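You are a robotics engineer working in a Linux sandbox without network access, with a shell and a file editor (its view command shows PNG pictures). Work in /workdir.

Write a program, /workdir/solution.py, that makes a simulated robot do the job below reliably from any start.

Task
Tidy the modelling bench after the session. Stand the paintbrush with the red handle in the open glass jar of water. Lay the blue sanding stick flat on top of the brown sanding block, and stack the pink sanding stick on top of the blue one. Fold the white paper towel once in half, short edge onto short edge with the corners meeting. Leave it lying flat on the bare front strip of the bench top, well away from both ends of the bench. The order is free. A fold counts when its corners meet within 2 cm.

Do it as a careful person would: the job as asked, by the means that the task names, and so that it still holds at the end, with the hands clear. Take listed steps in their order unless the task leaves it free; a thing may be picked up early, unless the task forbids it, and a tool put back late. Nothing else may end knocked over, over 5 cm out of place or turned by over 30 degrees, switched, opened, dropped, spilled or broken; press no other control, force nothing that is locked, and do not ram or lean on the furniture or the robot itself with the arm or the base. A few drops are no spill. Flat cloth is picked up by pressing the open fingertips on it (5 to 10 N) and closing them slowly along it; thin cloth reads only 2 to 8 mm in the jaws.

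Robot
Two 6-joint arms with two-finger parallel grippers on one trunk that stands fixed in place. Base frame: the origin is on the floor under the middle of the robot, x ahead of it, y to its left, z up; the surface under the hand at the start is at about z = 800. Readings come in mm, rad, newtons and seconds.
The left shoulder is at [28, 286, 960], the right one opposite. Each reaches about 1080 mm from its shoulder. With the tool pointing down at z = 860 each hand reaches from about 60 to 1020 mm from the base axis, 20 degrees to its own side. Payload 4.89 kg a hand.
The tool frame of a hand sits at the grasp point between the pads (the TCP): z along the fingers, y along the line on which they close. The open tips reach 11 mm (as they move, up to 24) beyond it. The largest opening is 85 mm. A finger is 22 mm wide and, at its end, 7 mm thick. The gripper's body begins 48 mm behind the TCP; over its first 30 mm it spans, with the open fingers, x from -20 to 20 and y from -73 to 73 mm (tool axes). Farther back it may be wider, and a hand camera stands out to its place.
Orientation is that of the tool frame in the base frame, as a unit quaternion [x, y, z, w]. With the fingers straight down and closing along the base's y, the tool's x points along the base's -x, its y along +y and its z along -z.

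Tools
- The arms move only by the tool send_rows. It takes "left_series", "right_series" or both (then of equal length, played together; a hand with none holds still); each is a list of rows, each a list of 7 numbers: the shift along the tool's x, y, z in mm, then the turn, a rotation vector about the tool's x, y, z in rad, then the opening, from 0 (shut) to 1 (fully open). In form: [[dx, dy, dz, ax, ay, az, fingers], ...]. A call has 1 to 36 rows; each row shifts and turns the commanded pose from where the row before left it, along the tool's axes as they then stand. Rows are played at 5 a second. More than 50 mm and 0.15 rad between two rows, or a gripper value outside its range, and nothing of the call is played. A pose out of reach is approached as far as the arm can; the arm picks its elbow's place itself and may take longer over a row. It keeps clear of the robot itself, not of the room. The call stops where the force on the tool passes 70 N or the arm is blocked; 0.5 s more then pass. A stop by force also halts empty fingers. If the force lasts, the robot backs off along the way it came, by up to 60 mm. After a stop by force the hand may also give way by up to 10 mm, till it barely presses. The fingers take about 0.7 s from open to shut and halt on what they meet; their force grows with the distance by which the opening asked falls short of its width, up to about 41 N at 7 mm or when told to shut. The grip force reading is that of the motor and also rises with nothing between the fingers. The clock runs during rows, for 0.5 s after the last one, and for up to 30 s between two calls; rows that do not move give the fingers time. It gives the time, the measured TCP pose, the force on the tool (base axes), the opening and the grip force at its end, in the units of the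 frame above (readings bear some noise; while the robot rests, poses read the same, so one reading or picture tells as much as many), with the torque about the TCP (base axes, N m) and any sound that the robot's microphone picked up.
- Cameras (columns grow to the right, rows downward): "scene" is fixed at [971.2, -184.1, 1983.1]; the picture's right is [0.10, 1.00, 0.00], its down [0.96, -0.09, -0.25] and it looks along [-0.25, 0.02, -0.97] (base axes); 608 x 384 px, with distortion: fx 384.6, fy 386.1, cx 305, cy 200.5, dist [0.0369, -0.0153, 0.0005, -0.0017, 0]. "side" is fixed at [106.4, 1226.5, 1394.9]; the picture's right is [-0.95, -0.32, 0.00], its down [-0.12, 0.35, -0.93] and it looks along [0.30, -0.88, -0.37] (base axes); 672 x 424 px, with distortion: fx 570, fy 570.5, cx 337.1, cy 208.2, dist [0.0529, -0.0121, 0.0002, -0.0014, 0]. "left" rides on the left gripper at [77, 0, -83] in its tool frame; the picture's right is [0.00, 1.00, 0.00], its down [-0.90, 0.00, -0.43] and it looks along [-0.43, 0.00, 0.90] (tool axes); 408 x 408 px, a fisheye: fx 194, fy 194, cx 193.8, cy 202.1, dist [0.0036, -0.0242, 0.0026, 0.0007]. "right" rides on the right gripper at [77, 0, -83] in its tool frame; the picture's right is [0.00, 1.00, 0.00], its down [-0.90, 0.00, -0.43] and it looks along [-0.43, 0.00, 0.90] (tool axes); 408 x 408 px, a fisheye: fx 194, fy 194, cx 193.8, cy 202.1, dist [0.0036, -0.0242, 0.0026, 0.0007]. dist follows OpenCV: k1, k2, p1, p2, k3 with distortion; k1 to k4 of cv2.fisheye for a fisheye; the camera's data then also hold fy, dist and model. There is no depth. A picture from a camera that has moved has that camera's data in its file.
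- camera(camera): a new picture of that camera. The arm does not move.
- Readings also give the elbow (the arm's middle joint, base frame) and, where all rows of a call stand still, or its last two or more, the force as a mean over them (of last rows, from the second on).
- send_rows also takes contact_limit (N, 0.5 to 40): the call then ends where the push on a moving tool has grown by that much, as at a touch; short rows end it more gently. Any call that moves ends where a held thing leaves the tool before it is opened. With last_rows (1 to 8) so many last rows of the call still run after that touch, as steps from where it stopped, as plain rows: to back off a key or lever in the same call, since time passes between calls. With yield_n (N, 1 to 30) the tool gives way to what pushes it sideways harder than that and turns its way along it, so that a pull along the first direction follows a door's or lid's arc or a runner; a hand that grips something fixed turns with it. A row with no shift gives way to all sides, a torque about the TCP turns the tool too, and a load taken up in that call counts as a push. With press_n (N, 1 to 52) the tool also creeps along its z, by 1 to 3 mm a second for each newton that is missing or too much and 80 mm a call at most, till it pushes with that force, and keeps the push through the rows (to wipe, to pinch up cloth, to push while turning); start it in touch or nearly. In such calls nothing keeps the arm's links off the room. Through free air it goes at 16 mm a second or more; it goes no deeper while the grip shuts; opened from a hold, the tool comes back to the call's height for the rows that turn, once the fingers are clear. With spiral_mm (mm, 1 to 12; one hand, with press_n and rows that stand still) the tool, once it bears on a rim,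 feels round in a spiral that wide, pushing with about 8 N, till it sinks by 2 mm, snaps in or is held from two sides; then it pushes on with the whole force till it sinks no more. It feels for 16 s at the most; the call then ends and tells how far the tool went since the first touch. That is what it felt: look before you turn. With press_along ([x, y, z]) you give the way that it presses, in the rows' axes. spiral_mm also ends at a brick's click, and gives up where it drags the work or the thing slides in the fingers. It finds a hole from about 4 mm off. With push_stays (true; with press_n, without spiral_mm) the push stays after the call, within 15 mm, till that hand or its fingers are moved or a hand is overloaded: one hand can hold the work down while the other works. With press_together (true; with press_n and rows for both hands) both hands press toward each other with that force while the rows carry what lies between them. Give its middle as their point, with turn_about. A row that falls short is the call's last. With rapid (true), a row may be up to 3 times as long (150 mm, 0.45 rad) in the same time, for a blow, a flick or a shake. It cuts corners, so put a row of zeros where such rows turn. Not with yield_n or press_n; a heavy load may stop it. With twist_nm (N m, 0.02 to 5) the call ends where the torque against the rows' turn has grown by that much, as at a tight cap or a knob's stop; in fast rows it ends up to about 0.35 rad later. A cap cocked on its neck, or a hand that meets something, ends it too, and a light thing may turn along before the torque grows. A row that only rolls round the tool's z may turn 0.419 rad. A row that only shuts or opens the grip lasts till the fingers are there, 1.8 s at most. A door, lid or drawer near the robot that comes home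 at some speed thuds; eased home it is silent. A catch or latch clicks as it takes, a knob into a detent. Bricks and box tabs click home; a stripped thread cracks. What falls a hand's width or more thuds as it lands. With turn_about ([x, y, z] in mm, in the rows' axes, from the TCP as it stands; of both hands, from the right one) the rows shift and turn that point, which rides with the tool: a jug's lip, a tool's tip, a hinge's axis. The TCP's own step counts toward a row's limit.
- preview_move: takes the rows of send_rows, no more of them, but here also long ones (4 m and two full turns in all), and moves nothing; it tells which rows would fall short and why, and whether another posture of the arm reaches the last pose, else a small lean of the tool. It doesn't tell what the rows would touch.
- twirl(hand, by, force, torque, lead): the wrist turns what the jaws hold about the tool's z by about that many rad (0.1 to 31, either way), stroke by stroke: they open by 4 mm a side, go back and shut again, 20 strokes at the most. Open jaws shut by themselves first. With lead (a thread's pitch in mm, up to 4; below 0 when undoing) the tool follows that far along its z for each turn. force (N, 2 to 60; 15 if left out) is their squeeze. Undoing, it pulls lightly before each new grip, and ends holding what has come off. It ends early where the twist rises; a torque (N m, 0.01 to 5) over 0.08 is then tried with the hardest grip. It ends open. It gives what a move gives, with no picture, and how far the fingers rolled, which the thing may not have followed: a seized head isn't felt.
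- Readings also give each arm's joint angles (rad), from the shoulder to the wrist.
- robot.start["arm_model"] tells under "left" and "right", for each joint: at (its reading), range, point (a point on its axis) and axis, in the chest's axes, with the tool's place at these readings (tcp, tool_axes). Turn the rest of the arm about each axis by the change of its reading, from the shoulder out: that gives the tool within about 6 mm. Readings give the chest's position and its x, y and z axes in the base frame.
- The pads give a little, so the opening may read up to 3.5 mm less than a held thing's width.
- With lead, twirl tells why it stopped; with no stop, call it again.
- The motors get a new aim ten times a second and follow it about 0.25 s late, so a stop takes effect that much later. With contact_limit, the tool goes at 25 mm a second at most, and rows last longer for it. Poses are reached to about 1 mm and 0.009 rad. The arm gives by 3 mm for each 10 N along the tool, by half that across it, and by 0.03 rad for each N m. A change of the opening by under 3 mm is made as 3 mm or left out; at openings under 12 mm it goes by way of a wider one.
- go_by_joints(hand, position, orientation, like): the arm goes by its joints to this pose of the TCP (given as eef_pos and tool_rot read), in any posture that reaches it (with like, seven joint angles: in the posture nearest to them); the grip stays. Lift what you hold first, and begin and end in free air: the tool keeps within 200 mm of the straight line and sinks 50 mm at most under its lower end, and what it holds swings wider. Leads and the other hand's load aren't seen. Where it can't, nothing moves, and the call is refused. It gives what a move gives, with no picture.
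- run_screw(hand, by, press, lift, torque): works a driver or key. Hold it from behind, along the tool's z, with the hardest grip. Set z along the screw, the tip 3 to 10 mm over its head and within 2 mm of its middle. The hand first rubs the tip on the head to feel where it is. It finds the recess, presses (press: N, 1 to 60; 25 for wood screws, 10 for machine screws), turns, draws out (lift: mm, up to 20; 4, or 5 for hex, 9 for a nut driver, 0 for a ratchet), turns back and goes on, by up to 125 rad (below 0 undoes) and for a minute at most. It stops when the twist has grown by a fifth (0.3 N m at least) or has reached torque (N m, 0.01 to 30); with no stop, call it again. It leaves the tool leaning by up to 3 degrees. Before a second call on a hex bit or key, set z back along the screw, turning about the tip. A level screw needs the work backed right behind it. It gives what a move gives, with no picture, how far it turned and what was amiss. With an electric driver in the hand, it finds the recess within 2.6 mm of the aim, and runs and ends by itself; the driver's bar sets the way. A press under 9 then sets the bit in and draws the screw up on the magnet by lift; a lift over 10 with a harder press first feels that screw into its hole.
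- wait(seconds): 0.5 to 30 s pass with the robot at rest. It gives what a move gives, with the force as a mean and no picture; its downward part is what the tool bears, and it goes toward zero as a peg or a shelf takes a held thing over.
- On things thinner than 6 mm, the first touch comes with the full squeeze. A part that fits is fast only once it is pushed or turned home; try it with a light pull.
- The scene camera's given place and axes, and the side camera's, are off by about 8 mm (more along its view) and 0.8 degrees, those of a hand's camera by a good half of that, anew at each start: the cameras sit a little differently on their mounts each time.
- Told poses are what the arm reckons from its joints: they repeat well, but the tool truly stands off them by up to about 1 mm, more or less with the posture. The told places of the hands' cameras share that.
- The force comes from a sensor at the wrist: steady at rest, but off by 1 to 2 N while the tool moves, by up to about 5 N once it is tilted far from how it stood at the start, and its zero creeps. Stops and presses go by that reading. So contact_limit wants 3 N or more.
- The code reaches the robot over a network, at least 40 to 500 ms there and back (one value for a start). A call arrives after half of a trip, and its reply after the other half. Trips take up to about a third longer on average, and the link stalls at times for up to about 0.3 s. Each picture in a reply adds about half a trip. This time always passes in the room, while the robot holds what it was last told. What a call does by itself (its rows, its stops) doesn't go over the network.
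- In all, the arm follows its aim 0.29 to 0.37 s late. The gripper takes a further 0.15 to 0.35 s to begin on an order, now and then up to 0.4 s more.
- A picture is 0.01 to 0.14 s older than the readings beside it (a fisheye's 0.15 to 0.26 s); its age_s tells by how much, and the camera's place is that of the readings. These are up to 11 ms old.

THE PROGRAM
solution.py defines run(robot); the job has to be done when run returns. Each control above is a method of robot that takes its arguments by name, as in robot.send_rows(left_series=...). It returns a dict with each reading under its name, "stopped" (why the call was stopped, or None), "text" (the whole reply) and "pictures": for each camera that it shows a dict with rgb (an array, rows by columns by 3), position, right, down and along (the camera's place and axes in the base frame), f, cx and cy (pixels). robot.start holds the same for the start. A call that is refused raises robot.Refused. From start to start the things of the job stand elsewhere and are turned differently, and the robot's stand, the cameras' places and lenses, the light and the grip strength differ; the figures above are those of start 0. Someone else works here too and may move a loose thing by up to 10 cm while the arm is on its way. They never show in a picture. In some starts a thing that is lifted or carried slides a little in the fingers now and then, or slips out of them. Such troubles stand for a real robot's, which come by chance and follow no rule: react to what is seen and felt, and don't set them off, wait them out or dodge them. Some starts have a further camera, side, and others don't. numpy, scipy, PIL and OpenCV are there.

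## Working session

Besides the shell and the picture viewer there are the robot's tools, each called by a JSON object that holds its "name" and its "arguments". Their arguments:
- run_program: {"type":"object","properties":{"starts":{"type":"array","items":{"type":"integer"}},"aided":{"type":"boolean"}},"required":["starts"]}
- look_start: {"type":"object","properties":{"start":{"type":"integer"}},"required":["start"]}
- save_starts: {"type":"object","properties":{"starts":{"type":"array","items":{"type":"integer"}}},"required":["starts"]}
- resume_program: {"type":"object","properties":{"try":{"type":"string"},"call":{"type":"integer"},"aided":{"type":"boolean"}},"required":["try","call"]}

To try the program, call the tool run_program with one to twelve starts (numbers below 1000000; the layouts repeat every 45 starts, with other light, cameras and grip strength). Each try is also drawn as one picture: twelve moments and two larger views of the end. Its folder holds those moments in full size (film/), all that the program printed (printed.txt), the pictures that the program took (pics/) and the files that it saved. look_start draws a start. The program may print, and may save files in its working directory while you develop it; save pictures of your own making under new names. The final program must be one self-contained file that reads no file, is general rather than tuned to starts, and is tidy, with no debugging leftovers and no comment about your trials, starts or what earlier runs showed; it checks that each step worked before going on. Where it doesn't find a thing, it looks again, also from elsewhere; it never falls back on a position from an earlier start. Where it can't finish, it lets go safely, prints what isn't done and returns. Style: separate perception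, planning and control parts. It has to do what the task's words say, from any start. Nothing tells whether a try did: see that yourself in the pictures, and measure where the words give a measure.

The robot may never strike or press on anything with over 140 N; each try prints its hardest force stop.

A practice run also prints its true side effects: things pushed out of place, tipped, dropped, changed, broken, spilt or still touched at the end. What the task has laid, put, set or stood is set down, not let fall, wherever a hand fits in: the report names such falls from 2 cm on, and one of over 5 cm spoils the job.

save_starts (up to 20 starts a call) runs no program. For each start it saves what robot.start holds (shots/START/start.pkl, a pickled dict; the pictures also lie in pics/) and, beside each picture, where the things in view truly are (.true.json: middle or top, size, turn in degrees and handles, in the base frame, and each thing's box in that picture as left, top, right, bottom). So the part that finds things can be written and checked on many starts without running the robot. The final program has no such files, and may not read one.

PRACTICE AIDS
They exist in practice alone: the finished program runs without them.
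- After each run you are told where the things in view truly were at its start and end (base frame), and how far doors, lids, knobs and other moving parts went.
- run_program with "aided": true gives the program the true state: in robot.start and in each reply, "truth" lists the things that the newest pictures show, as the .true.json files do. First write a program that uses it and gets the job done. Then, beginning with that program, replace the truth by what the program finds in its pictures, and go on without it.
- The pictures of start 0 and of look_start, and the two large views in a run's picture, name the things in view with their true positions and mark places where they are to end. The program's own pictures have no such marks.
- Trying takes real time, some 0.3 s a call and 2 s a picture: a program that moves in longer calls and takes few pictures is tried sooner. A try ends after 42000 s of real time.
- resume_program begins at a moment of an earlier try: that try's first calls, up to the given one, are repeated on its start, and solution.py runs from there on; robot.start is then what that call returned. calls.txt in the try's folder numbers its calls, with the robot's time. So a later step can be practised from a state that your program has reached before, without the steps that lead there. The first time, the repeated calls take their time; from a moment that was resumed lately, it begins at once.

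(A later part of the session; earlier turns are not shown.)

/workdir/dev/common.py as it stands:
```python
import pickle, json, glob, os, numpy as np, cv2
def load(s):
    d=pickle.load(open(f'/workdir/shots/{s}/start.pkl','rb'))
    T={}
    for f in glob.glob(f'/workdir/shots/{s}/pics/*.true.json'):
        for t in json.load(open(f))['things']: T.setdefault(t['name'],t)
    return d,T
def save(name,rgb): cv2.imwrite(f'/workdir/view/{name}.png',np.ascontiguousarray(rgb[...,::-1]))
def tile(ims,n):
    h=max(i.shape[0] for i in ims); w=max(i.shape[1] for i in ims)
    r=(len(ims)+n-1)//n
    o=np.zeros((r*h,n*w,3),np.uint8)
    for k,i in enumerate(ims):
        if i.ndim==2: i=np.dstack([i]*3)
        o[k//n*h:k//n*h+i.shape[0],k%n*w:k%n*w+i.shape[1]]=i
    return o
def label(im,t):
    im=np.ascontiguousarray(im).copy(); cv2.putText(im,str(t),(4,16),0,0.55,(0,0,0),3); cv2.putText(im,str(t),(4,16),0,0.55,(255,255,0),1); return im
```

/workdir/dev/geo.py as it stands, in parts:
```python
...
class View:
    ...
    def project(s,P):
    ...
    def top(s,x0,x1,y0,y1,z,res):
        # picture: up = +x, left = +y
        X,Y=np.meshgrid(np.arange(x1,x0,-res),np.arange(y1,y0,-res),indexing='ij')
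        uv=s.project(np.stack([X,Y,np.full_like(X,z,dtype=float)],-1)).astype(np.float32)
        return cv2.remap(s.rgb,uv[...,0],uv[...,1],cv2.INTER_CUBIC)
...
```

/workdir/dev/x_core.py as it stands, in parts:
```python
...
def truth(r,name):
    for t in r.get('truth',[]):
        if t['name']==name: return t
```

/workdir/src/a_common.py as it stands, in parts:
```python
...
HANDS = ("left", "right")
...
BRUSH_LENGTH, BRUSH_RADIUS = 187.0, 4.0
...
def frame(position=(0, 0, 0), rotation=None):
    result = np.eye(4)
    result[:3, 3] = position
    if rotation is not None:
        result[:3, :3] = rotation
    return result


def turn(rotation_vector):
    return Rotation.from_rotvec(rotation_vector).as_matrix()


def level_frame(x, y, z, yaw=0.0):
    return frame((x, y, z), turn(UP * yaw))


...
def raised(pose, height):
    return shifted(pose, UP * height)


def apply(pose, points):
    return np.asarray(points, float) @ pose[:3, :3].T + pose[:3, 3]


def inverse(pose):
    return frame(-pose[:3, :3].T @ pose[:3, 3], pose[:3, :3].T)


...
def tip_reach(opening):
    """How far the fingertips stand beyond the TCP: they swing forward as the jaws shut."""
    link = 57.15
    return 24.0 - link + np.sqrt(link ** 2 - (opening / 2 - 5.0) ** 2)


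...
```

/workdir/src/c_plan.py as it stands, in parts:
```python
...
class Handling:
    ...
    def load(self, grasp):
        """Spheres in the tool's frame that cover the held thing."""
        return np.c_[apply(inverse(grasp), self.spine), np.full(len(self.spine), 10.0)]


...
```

View /workdir/view/sheet.png

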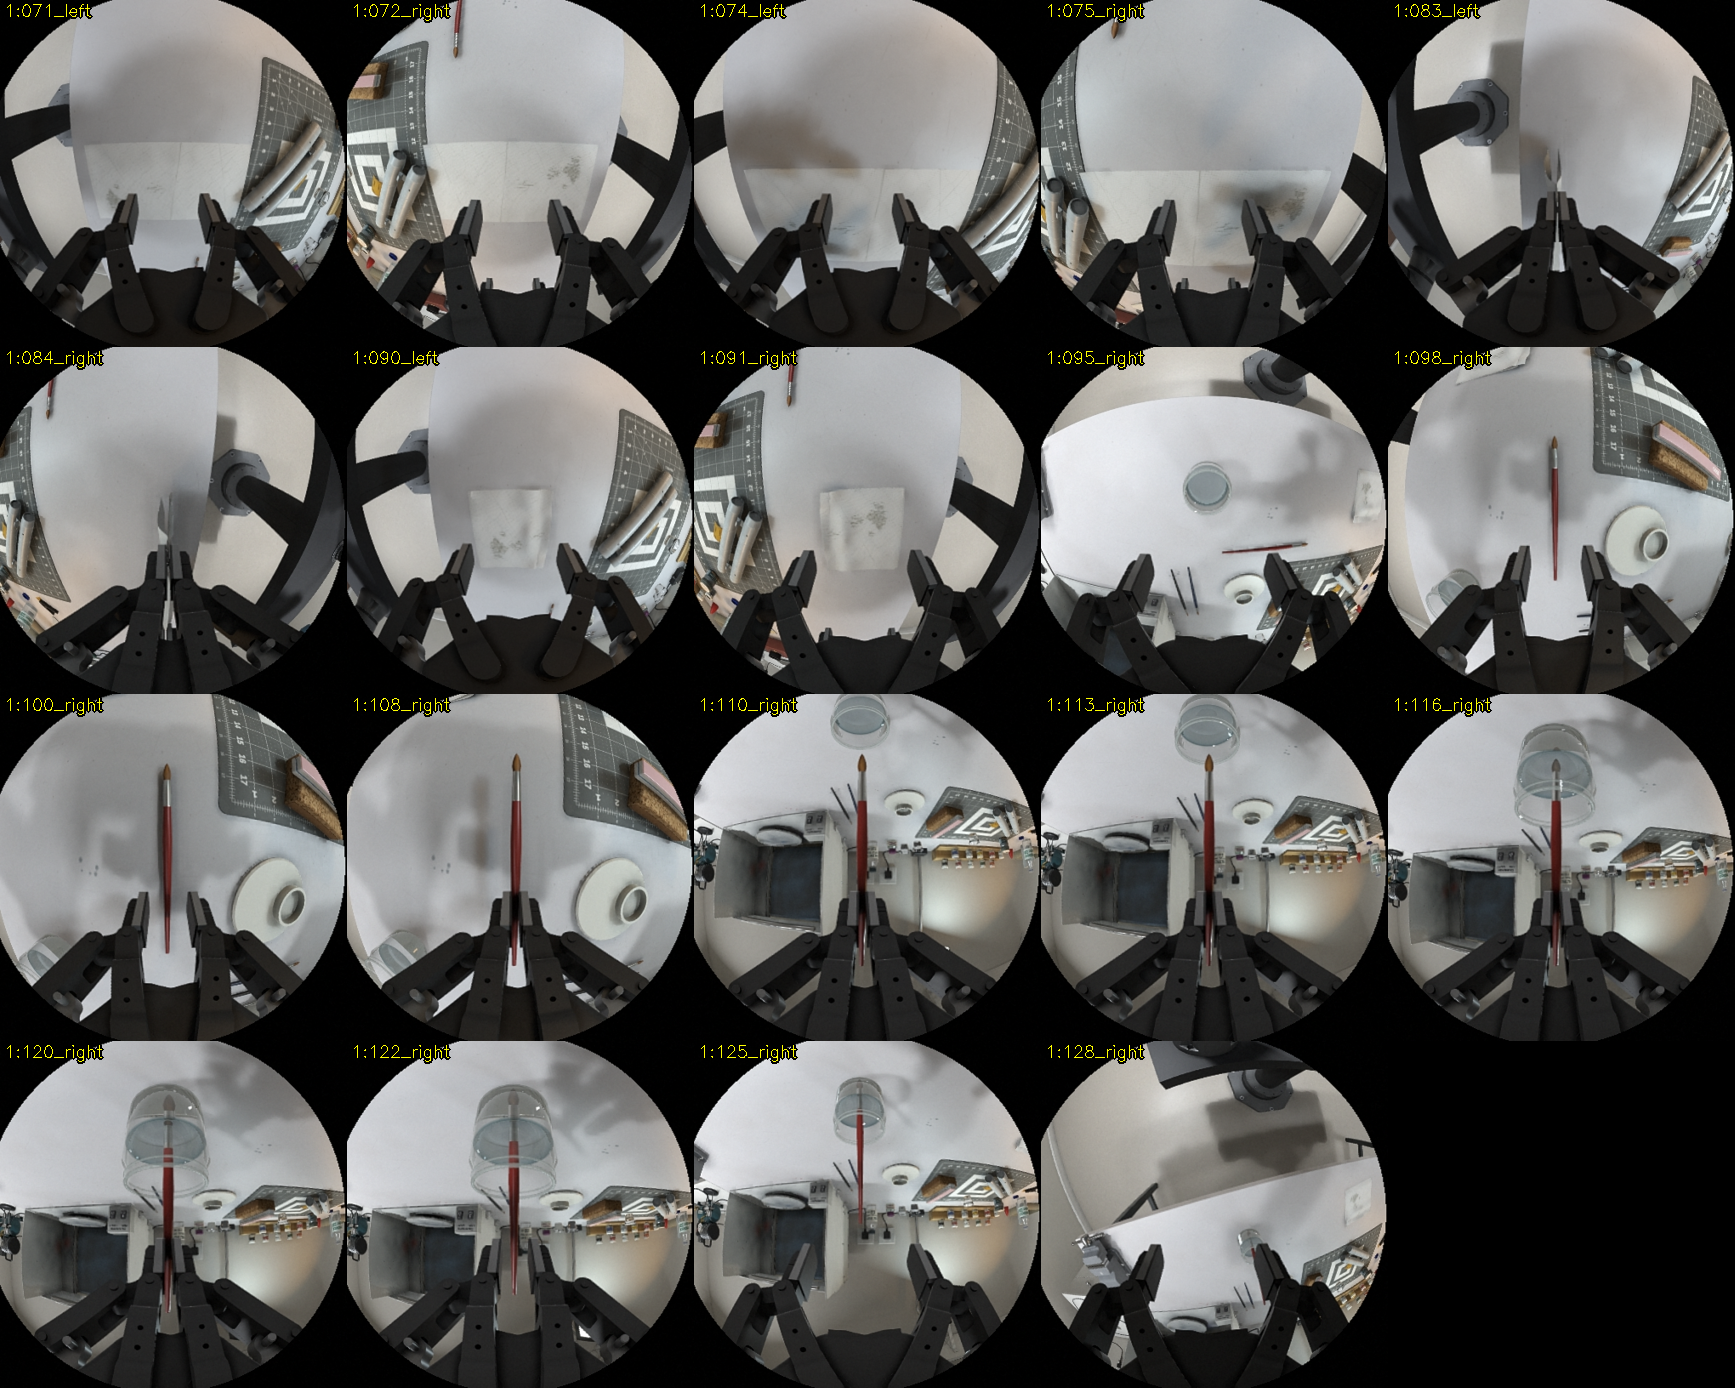

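```bash
cd /workdir/dev; cat > data.py <<'EOF'
import pickle,glob,os,json,numpy as np,cv2
from scipy.spatial.transform import Rotation
NAMES={'blue':'medium sanding stick','pink':'fine sanding stick','block':'coarse sanding block','jar':'rinse jar','brush':'wide brush','towel':'paper towel'}
def run_dir(r): return (glob.glob(f'/workdir/runs/{r}') or glob.glob(f'/workdir/runs/{r}*'))[0]
def shots(r):
    """list of dict(id,cam,pic,state,truth(all known, newest),fresh(names in this reply))"""
    d=run_dir(r); L=pickle.load(open(d+'/log.pkl','rb'))
    fs=sorted(glob.glob(d+'/pics/*.png')); first=[f for f in fs if os.path.basename(f).startswith('000')]; rest=[f for f in fs if f not in first]
    out=[]; T={}; state=L[0][2]
    for i,(n,kw,rep) in enumerate(L):
        fresh={t['name']:t for t in rep.get('truth',[])}
        if n in('start','camera'): T={**T,**fresh}
        if 'left_eef_pos' in rep: state=rep
        for cam,p in rep.get('pictures',{}).items():
            f=d+f'/pics/000_{cam}.png' if n=='start' else rest.pop(0)
            assert f.endswith(cam+'.png'),(f,cam)
            p=dict(p); p['rgb']=np.ascontiguousarray(cv2.imread(f)[...,::-1])
            out.append(dict(id=int(os.path.basename(f)[:3]),cam=cam,pic=p,state=state,truth=T,fresh=fresh,i=i))
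    return out
RUNS9=[os.path.basename(p) for p in sorted(glob.glob('/workdir/runs/009_*'))]
RUNS8=[os.path.basename(p) for p in sorted(glob.glob('/workdir/runs/008_*'))]
EOF
python -c "
from data import *
S=shots('009_start1')
print(len(S),[ (s['id'],s['cam'][0]) for s in S][:14])
for k,v in S[10]['truth'].items(): print(k,{a:b for a,b in v.items() if a not in('name','box')})
print({k:v for k,v in S[5]['pic'].items() if k!='rgb'})
print(S[-1]['truth']['wide brush'],S[-1]['truth']['paper towel'])
" | cut -c1-420
```

```text
49 [(0, 's'), (0, 'r'), (0, 'l'), (0, 's'), (2, 'l'), (3, 'r'), (6, 'l'), (7, 'r'), (10, 'l'), (11, 'r'), (12, 's'), (14, 'l'), (15, 'r'), (17, 's')]
wide brush {'centre': [714.0, -342.0, 804.0], 'size': [187.0, 8.0, 8.0], 'yaw': 94.0, 'tilt': 1, 'foot_top_z': [798.0, 810.0]}
rinse jar {'centre': [583.0, -463.0, 837.0], 'size': [60.0, 60.0, 74.0], 'yaw': -12.0, 'tilt': 0, 'foot_top_z': [800.0, 874.0]}
medium sanding stick {'centre': [500.0, 365.0, 804.0], 'size': [140.0, 19.0, 8.0], 'yaw': -144.0, 'tilt': 0, 'foot_top_z': [800.0, 808.0]}
coarse sanding block {'centre': [893.0, -247.0, 817.0], 'size': [110.0, 62.0, 30.0], 'yaw': 168.0, 'tilt': 0, 'foot_top_z': [802.0, 832.0]}
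fine sanding stick {'centre': [665.0, 289.0, 804.0], 'size': [140.0, 19.0, 8.0], 'yaw': -149.0, 'tilt': 0, 'foot_top_z': [800.0, 808.0]}
paper towel {'centre': [620.0, -50.0, 801.0], 'corners': [[764.0, -119.0, 804.0], [755.0, 36.0, 800.0], [476.0, 19.0, 803.0], [486.0, -136.0, 803.0]], 'top_z': 804.0, 'own_corners': [[486.0, -136.0, 803.0], [764.0, -119.0, 804.0], [755.0, 36.0, 800.0], [476.0, 19.0, 803.0]], 'lies_open': 1.0}
bench front {'top': [595.0, -100.0, 800.0], 'size': [1200.0, 260.0], 'yaw': -90.0}
display base {'centre': [830.0, -375.0, 810.0], 'size': [100.0, 100.0, 20.0], 'yaw': -90.0, 'tilt': 0, 'foot_top_z': [800.0, 820.0]}
twin booster model {'centre': [853.0, -3.0, 818.0], 'size': [222.0, 75.0, 33.0], 'yaw': -126.0, 'tilt': 0, 'foot_top_z': [802.0, 835.0]}
black clamp handle {'centre': [875.0, 255.0, 807.0], 'moves': 'turns', 'axis': [0.01, 0.0, -1.0], 'pivot': [885.0, 257.0, 807.0], 'now': -0.0, 'shut_open': [0.0, 40.0]}
spring clamp {'centre': [887.0, 267.0, 807.0], 'size': [74.0, 28.0, 13.0], 'yaw': -52.0, 'tilt': 0, 'foot_top_z': [800.0, 813.0]}
flat sandpaper {'centre': [906.0, 251.0, 800.0], 'corners': [[932.0, 237.0, 800.0], [910.0, 281.0, 800.0], [879.0, 266.0, 800.0], [901.0, 221.0, 800.0]], 'top_z': 800.0, 'own_corners': [[879.0, 266.0, 800.0], [901.0, 221.0, 800.0], [932.0, 237.0, 800.0], [910.0, 281.0, 800.0]], 'lies_open': 1.0}
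primer jar lid {'centre': [1028.0, 136.0, 853.0], 'size': [46.0, 46.0, 20.0], 'yaw': -73.0, 'tilt': 0, 'foot_top_z': [843.0, 864.0]}
unpainted model wing {'centre': [800.0, 325.0, 802.0], 'size': [90.0, 56.0, 4.0], 'yaw': -95.0, 'tilt': 0, 'foot_top_z': [800.0, 804.0]}
curled sandpaper {'centre': [910.0, -27.0, 804.0], 'corners': [[937.0, -15.0, 802.0], [910.0, 2.0, 802.0], [884.0, -38.0, 802.0], [911.0, -55.0, 802.0]], 'top_z': 807.0, 'own_corners': [[910.0, 2.0, 802.0], [884.0, -38.0, 802.0], [911.0, -55.0, 802.0], [937.0, -15.0, 802.0]], 'lies_open': 1.0}
primer jar {'centre': [1028.0, 136.0, 830.0], 'size': [44.0, 44.0, 57.0], 'yaw': -73.0, 'tilt': 0, 'foot_top_z': [802.0, 859.0]}
cutting mat {'centre': [922.0, -49.0, 801.0], 'size': [484.0, 331.0, 2.0], 'yaw': -90.0, 'tilt': 0, 'foot_top_z': [800.0, 802.0]}
{'position': array([ 710. , -240.5, 1136.8]), 'right': array([-0.1981,  0.9801,  0.0015]), 'down': array([0.8862, 0.1784, 0.4276]), 'along': array([ 0.4189,  0.0861, -0.904 ]), 'f': 194.0, 'cx': 193.8, 'cy': 202.1, 'fy': 194.0, 'dist': array([ 0.0036, -0.0242,  0.0026,  0.0007]), 'model': 'fisheye', 'age_s': 0.222}
{'name': 'wide brush', 'centre': [608.0, -464.0, 883.0], 'size': [187.0, 8.0, 8.0], 'yaw': 176.0, 'tilt': 58, 'foot_top_z': [802.0, 965.0]} {'name': 'paper towel', 'centre': [592.0, -51.0, 802.0], 'corners': [[657.0, -121.0, 809.0], [651.0, 30.0, 806.0], [518.0, 20.0, 800.0], [534.0, -134.0, 800.0]], 'top_z': 811.0, 'own_corners': [[536.0, -133.0, 804.0], [534.0, -134.0, 800.0], [518.0, 20.0, 800.0], [524.0, 21.0, 80
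```

```bash
cd /workdir/dev; cat > t_col.py <<'EOF'
from data import *
from geo import View
from common import *
exec(open('../src/a_common.py').read()); exec(open('truth_eyes.py').read())
# crops of things in survey views across runs
rows=[]
for name,half,z in(('jar',60,845),('brush',110,804),('pink',90,808),('blue',90,808),('block',80,832)):
    ims=[]
    for r in RUNS9:
        S=[s for s in shots(r) if s['cam'] in HANDS][2:10]
        t=S[-1]['truth'][NAMES[name]]; c=np.array(t['centre'])
        s=min([s for s in S if 60<View(s['pic']).project(c)[1]<230] or S,key=lambda s:np.linalg.norm(s['pic']['position'][:2]-c[:2]))
        ims.append(View(s['pic']).top(c[0]-half,c[0]+half,c[1]-half,c[1]+half,z,2*half/140)[:140,:140])
    rows.append(tile(ims,12))
save('a',np.vstack(rows))
EOF
python t_col.py
```

```text
(no output)
```

View /workdir/view/a.png

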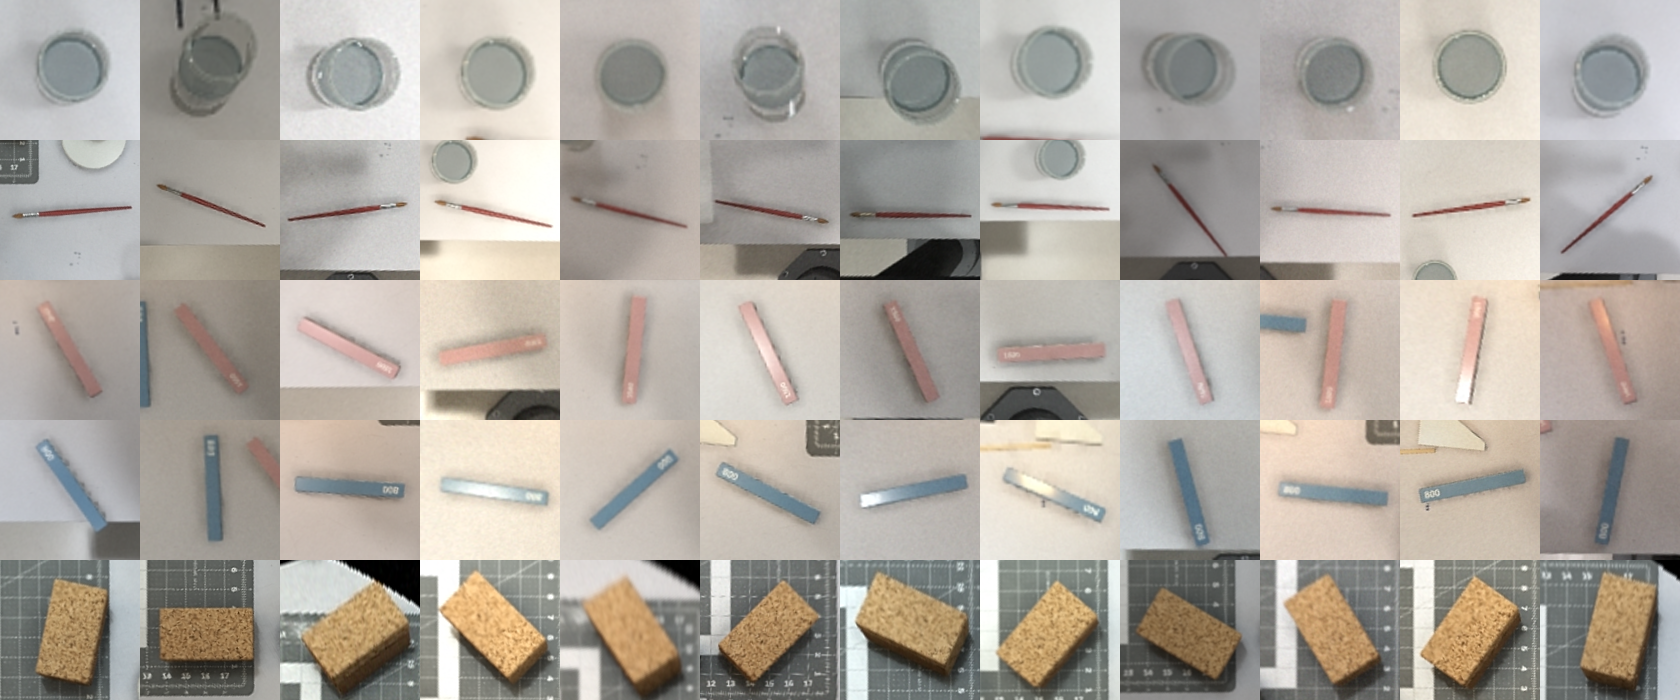

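```bash
cd /workdir/dev; cat > t_col2.py <<'EOF'
from data import *
from geo import View
from common import *
exec(open('../src/a_common.py').read()); exec(open('truth_eyes.py').read())
rows=[[],[],[],[]]
for r in RUNS9:
    S=shots(r); B=np.array(S[0]['truth']['bench front']['top'])
    L=[k for k,s in enumerate(S) if s['cam']=='left' and k>14 and abs(s['state']['left_grip_width']-52)<3]
    if not L: continue
    for j,k in enumerate((L[0],L[0]+1)):
        t=View(S[k]['pic']).top(B[0]-150,B[0]+200,B[1]-60,B[1]+160,802,1.4)[:250,:157]
        l=cv2.GaussianBlur(np.log(t.astype(np.float32)+8),(0,0),1.2); f=l[...,1]-(l[...,0]+l[...,2])/2
        rows[2*j].append(t); rows[2*j+1].append(np.clip((f-np.median(f))*2500+128,0,255).astype(np.uint8))
save('a',np.vstack([tile(r,11) for r in rows]))
EOF
python t_col2.py
```

```text
(no output)
```

View /workdir/view/a.png

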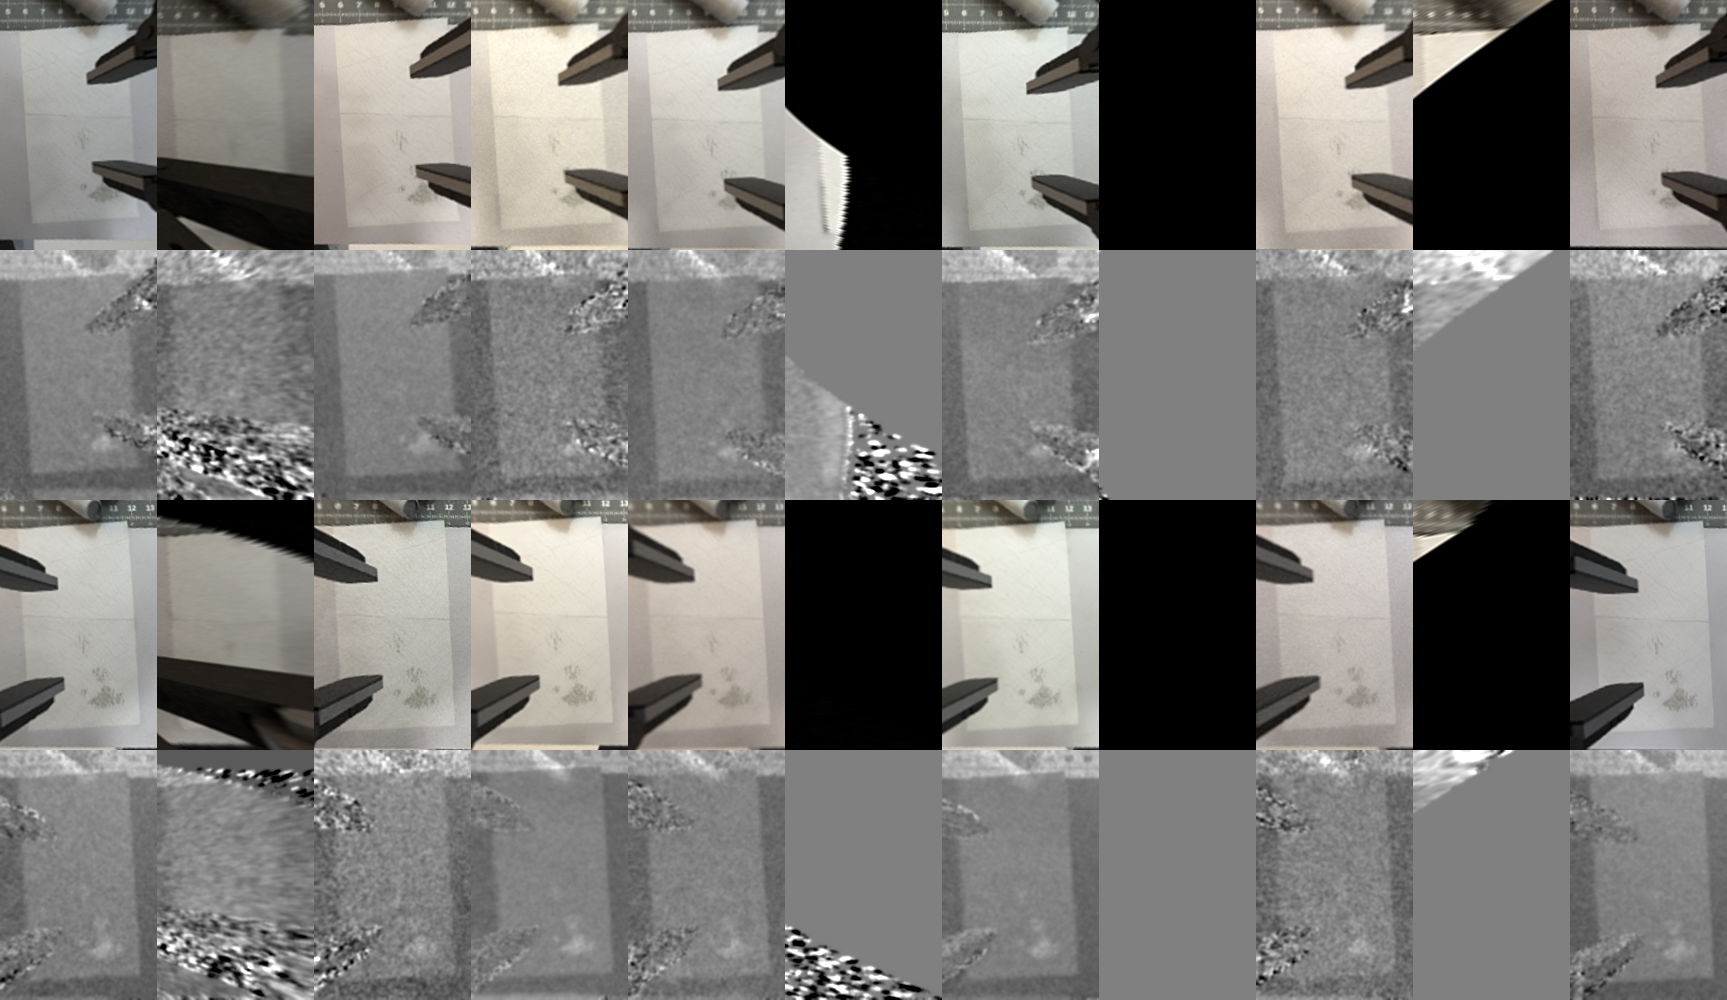

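```bash
cd /workdir; cat > src/b_view.py <<'EOF'
# ======================================================================================
# 2. Perception
# ======================================================================================

def tool_pose(state, hand):
    return frame(state[hand + "_eef_pos"], Rotation.from_quat(state[hand + "_tool_rot"]).as_matrix())


def camera_pose(picture):
    axes = np.column_stack([picture["right"], picture["down"], picture["along"]])
    return frame(picture["position"], Rotation.from_matrix(axes).as_matrix())


def nudges(steps):
    """A stack of frames from rows of a shift and a rotation vector."""
    frames = np.tile(np.eye(4), (len(steps), 1, 1))
    frames[:, :3, :3], frames[:, :3, 3] = turn(steps[:, 3:]), steps[:, :3]
    return frames


class View:
    """A picture, the camera's pose and lens, and which of its pixels show the room."""

    def __init__(self, picture, tool=None, opening=None):
        self.pose, self.tool = camera_pose(picture), tool
        self.focal = np.array([picture["f"], picture.get("fy", picture["f"])], np.float32)
        self.centre = np.array([picture["cx"], picture["cy"]], np.float32)
        self.dist = np.array(picture.get("dist", np.zeros(5)), np.float32)
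        self.fisheye = picture.get("model") == "fisheye"
        rgb = np.asarray(picture["rgb"], np.float32)
        # In logarithms, the contrast between two colours depends neither on exposure nor on a colour cast.
        self.colours = np.log(cv2.GaussianBlur(rgb, (0, 0), 0.7) + 12.0)
        self.clear = np.ones(rgb.shape[:2], np.uint8)
        if self.fisheye:
            rows, columns = np.indices(self.clear.shape)
            self.clear[np.hypot(columns - self.centre[0], rows - self.centre[1]) > 0.51 * len(rgb)] = 0
        if tool is not None:
            self.hide_gripper(opening)

    def hide_gripper(self, opening):
        half, tip = opening / 2, tip_reach(opening)
        parts = [[(x, y, z) for x in (-20, 30) for y in (-75, 0, 75) for z in (-80, -52)]]
        for side in (-1, 1):
            parts.append([(x, side * (half + y), tip + z) for x in (-13, 13) for y in (-1, 11) for z in (3, -42)])
            parts.append([(x, side * y, z) for x in (-20, 21) for y, z in (
                (half + 3, tip - 38), (half + 32, tip - 40), (half + 40, tip - 58), (62, -62), (8, -62))])
        for corners in parts:
            pixels = self.pixels(apply(inverse(self.pose) @ self.tool, corners))
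            cv2.fillConvexPoly(self.clear, cv2.convexHull(np.int32(pixels)), 0)

    def pixels(self, points):
        """Where points, given in the camera's frame, show in the picture."""
        across, depth = points[..., :2], points[..., 2:]
        if self.fisheye:
            radius = np.hypot(across[..., :1], across[..., 1:]) + 1e-6
            angle = np.minimum(np.arctan2(radius, depth), 1.5)
            bent = across * (angle * np.polyval(np.r_[self.dist[3::-1], np.float32(1)], angle * angle) / radius)
        else:
            k1, k2, p1, p2, k3 = self.dist
            x, y = np.moveaxis(np.clip(across / np.maximum(depth, 1.0), -1.3, 1.3), -1, 0)
            square = x * x + y * y
            scale = 1 + square * (k1 + square * (k2 + square * k3)) + 2 * (p1 * y + p2 * x)
            bent = np.stack([x * scale + p2 * square, y * scale + p1 * square], -1)
        return bent * self.focal + self.centre

    def tinted(self, tint):
        """The picture as one weighted sum of its channels; not a number where the room is hidden."""
        return np.where(self.clear > 0, self.colours @ np.float32(tint), np.float32(np.nan))

    def sample(self, image, points):
        """The image's values at a table of points in the camera's frame."""
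        return cv2.remap(image, self.pixels(points).astype(np.float32), None, cv2.INTER_LINEAR, borderValue=np.nan)
EOF
cat > dev/env.py <<'EOF'
import sys,time
from data import *
from common import *
for _f in('a_common','b_view','b_shapes'):
    if os.path.exists(f'/workdir/src/{_f}.py'): exec(open(f'/workdir/src/{_f}.py').read())
def true_frame(name,t):
    if name=='towel':
        c=np.array(t['own_corners']); e=c[1]-c[0]+c[2]-c[3]; m=c.mean(0)
        return level_frame(m[0],m[1],800,np.arctan2(e[1],e[0]))
    f=level_frame(*t['centre'],np.radians(t['yaw']))
    if name=='brush': return f@frame((BRUSH_LENGTH/2,0,0))
    return raised(f,-t['size'][2]/2)
def views_of(run):
    S=shots(run); mount={s['cam']:inverse(tool_pose(s['state'],s['cam']))@camera_pose(s['pic']) for s in S if s['i']==0 and s['cam'] in HANDS}
    for s in S:
        c=s['cam']
        s['view']=View(s['pic'],camera_pose(s['pic'])@inverse(mount[c]),s['state'][c+'_grip_width']) if c in HANDS else View(s['pic'])
    return S
def topview(s,F,hx,hy,res):
    v=s['view']; X,Y=np.meshgrid(np.arange(hx,-hx,-res),np.arange(hy,-hy,-res),indexing='ij')
    P=apply(inverse(v.pose)@F,np.stack([X,Y,0*X],-1))
    return cv2.remap(s['pic']['rgb'],v.pixels(P).astype(np.float32),None,cv2.INTER_CUBIC)
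EOF
cd dev; cat > t1.py <<'EOF'
from env import *
S=views_of('009_start4')
ims=[]
for s in S:
    if s['cam'] in HANDS:
        d=inverse(tool_pose(s['state'],s['cam']))@s['view'].tool
        s['d']=(np.linalg.norm(d[:3,3]),Rotation.from_matrix(d[:3,:3]).magnitude())
print(np.round([s['d'] for s in S if 'd' in s],3).T)
H=[s for s in S if s['cam'] in HANDS]
for w in(85,52,30,17,5,1):
    s=min(H,key=lambda s:abs(s['state'][s['cam']+'_grip_width']-w))
    im=s['pic']['rgb'].astype(float); im[s['view'].clear==0]=im[s['view'].clear==0]*.8+(70,0,0); ims.append(np.clip(im,0,255).astype(np.uint8)[150:])
m=S[5]['truth']['cutting mat']['centre']
save('a',np.vstack([tile(ims,3),np.pad(tile([topview(S[k],frame((m[0],m[1],802)),190,260,1) for k in(4,5)],2),((0,0),(0,184),(0,0)))]))
EOF
python t1.py
```

```text
[[0.000e+00 0.000e+00 2.290e-01 2.530e-01 1.026e+00 9.300e-01 6.530e-01
  5.670e-01 2.060e-01 5.570e-01 3.760e-01 6.050e-01 7.630e-01 6.390e-01
  6.810e-01 4.490e-01 3.910e-01 3.630e-01 3.110e-01 3.860e-01 1.000e-01
  8.000e-01 6.690e-01 6.700e-01 6.810e-01 5.140e-01 5.800e-01 8.740e-01
  5.360e-01 7.720e-01 7.160e-01 7.670e-01 4.030e-01 8.220e-01 1.303e+00
  3.010e-01 8.530e-01 5.510e-01 8.150e-01 8.350e-01 7.940e-01 5.470e-01
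  6.050e-01 6.300e-01 6.510e-01 3.710e-01]
 [0.000e+00 0.000e+00 2.000e-03 1.000e-03 4.000e-03 2.000e-03 2.000e-03
  2.000e-03 2.000e-03 3.000e-03 3.000e-03 3.000e-03 3.000e-03 3.000e-03
  3.000e-03 3.000e-03 1.000e-03 2.000e-03 2.000e-03 2.000e-03 1.000e-03
  4.000e-03 2.000e-03 4.000e-03 4.000e-03 4.000e-03 3.000e-03 2.000e-03
  2.000e-03 2.000e-03 2.000e-03 2.000e-03 1.000e-03 3.000e-03 1.000e-03
  2.000e-03 4.000e-03 4.000e-03 4.000e-03 2.000e-03 3.000e-03 3.000e-03
  4.000e-03 4.000e-03 2.000e-03 2.000e-03]]Traceback (most recent call last):
  File "/workdir/dev/t1.py", line 13, in <module>
    m=S[5]['truth']['cutting mat']['centre']
      ~~~~~~~~~~~~~^^^^^^^^^^^^^^^
KeyError: 'cutting mat'
```

View /workdir/view/a.png

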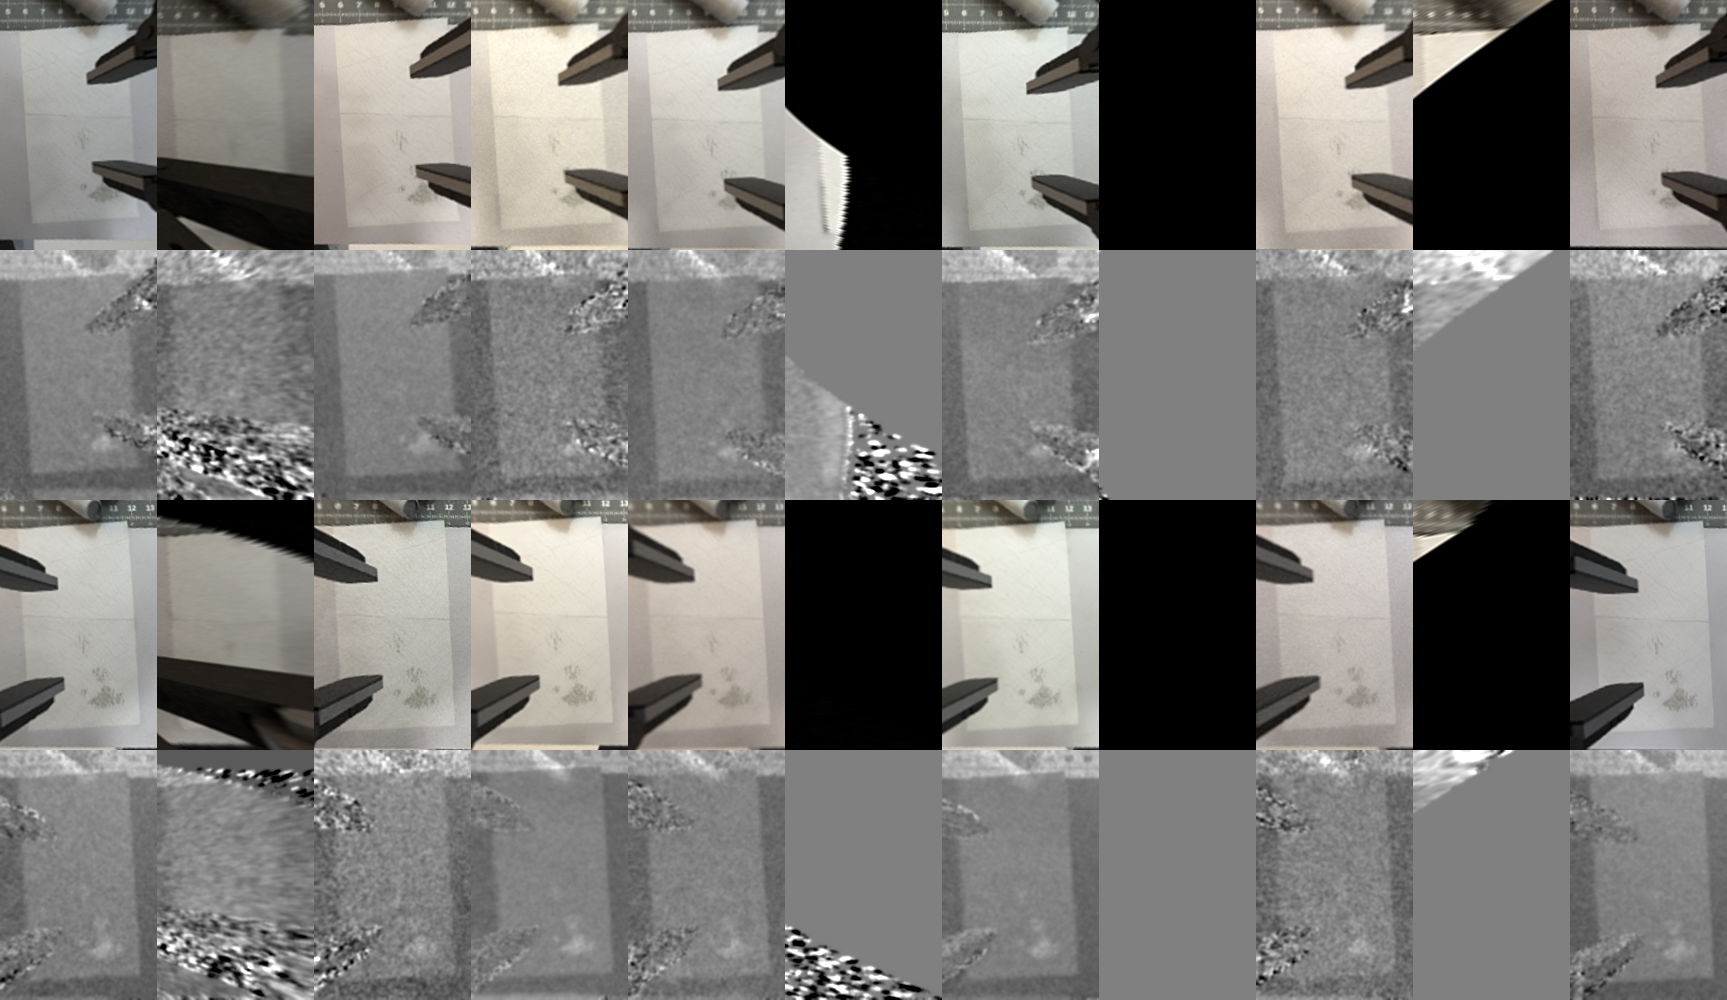

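```bash
cd /workdir/dev; sed -i "s/^m=S\[5\].*/m=np.array(S[0]['truth']['bench front']['top'])+MAT_ON_BENCH/; /^print/d" t1.py; python t1.py && echo ok
```

```text
ok
```

View /workdir/view/a.png

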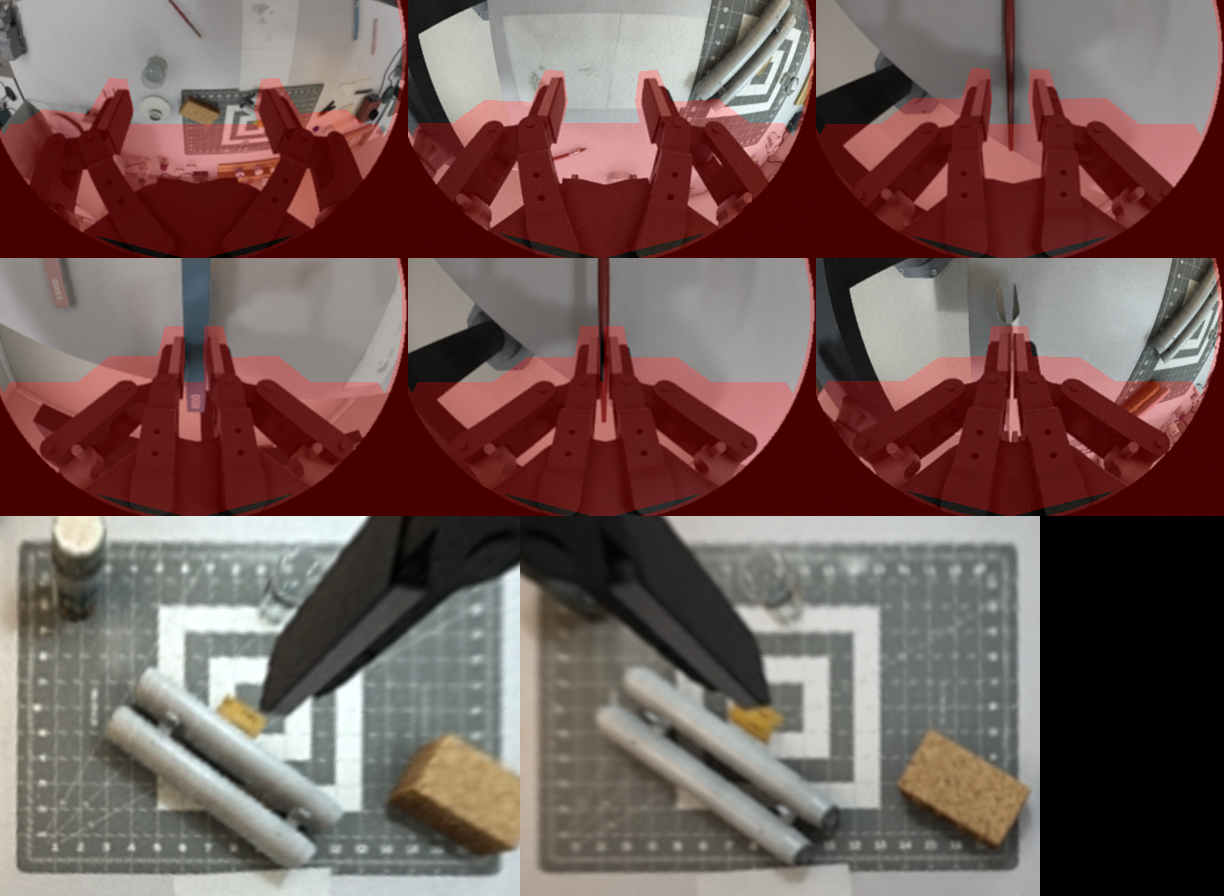

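```bash
cd /workdir; python - <<'EOF'
import re
s=open('src/b_view.py').read()
a=s.index('        self.clear = np.ones'); b=s.index('    def pixels')
s=s[:a]+'''        self.hidden = np.zeros(rgb.shape[:2], np.uint8)
        if tool is not None:
            self.hide_gripper(rgb.max(2), opening)

    def hide_gripper(self, brightness, opening):
        """Marks the fingertips, all that is dark behind them, and the corners that the lens leaves black."""
        for side in (-1, 1):
            corners = [(x, side * (opening / 2 + y), tip_reach(opening) + z) for x in (-11, 12) for y in (1, 9) for z in (1, -38)]
            pixels = self.pixels(apply(inverse(self.pose) @ self.tool, corners))
            cv2.fillConvexPoly(self.hidden, cv2.convexHull(np.int32(pixels)), 1)
        rows, columns = np.indices(self.hidden.shape)
        dark = ndimage.uniform_filter(brightness, 3) < 0.33 * np.percentile(brightness, 85)
        self.hidden[dark & (rows > pixels[:, 1].min())] = 1
        self.hidden[np.hypot(columns - columns.mean(), rows - rows.mean()) > 0.51 * len(rows)] = 1
        self.hidden = cv2.dilate(self.hidden, np.ones((3, 3), np.uint8))

'''+s[b:]
s=s.replace("np.where(self.clear > 0, self.colours @ np.float32(tint), np.float32(np.nan))","np.where(self.hidden, np.float32(np.nan), self.colours @ np.float32(tint))")
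open('src/b_view.py','w').write(s)
EOF
cd dev; sed -i "s/clear==0/hidden>0/g; s/\[150:\]/[0:]/; s/^save.*/save('a',tile(ims,3))/" t1.py; python t1.py && echo ok
cat > t2.py <<'EOF'
from env import *
# brush profile
ims=[]
for r in('009_start1','009_start4','009_start5','009_start13'):
    S=views_of(r)
    c=[s for s in S if s['cam']=='right' and abs(s['state']['right_grip_width']-30)<2.5 and s['truth']['wide brush']['centre'][2]<806]
    s=c[0]; F=true_frame('brush',s['truth']['wide brush'])@level_frame(-93.5,0,0,np.pi/2)
    im=topview(s,F,15,110,0.2)
    for x in range(-200,11,10): u=int((x+93.5+110)/0.2); im[:8+8*(x%50==0),max(u,0):u+1]=0
    ims.append(im)
save('b',tile(ims,1))
EOF
python t2.py
```

```text
ok
```

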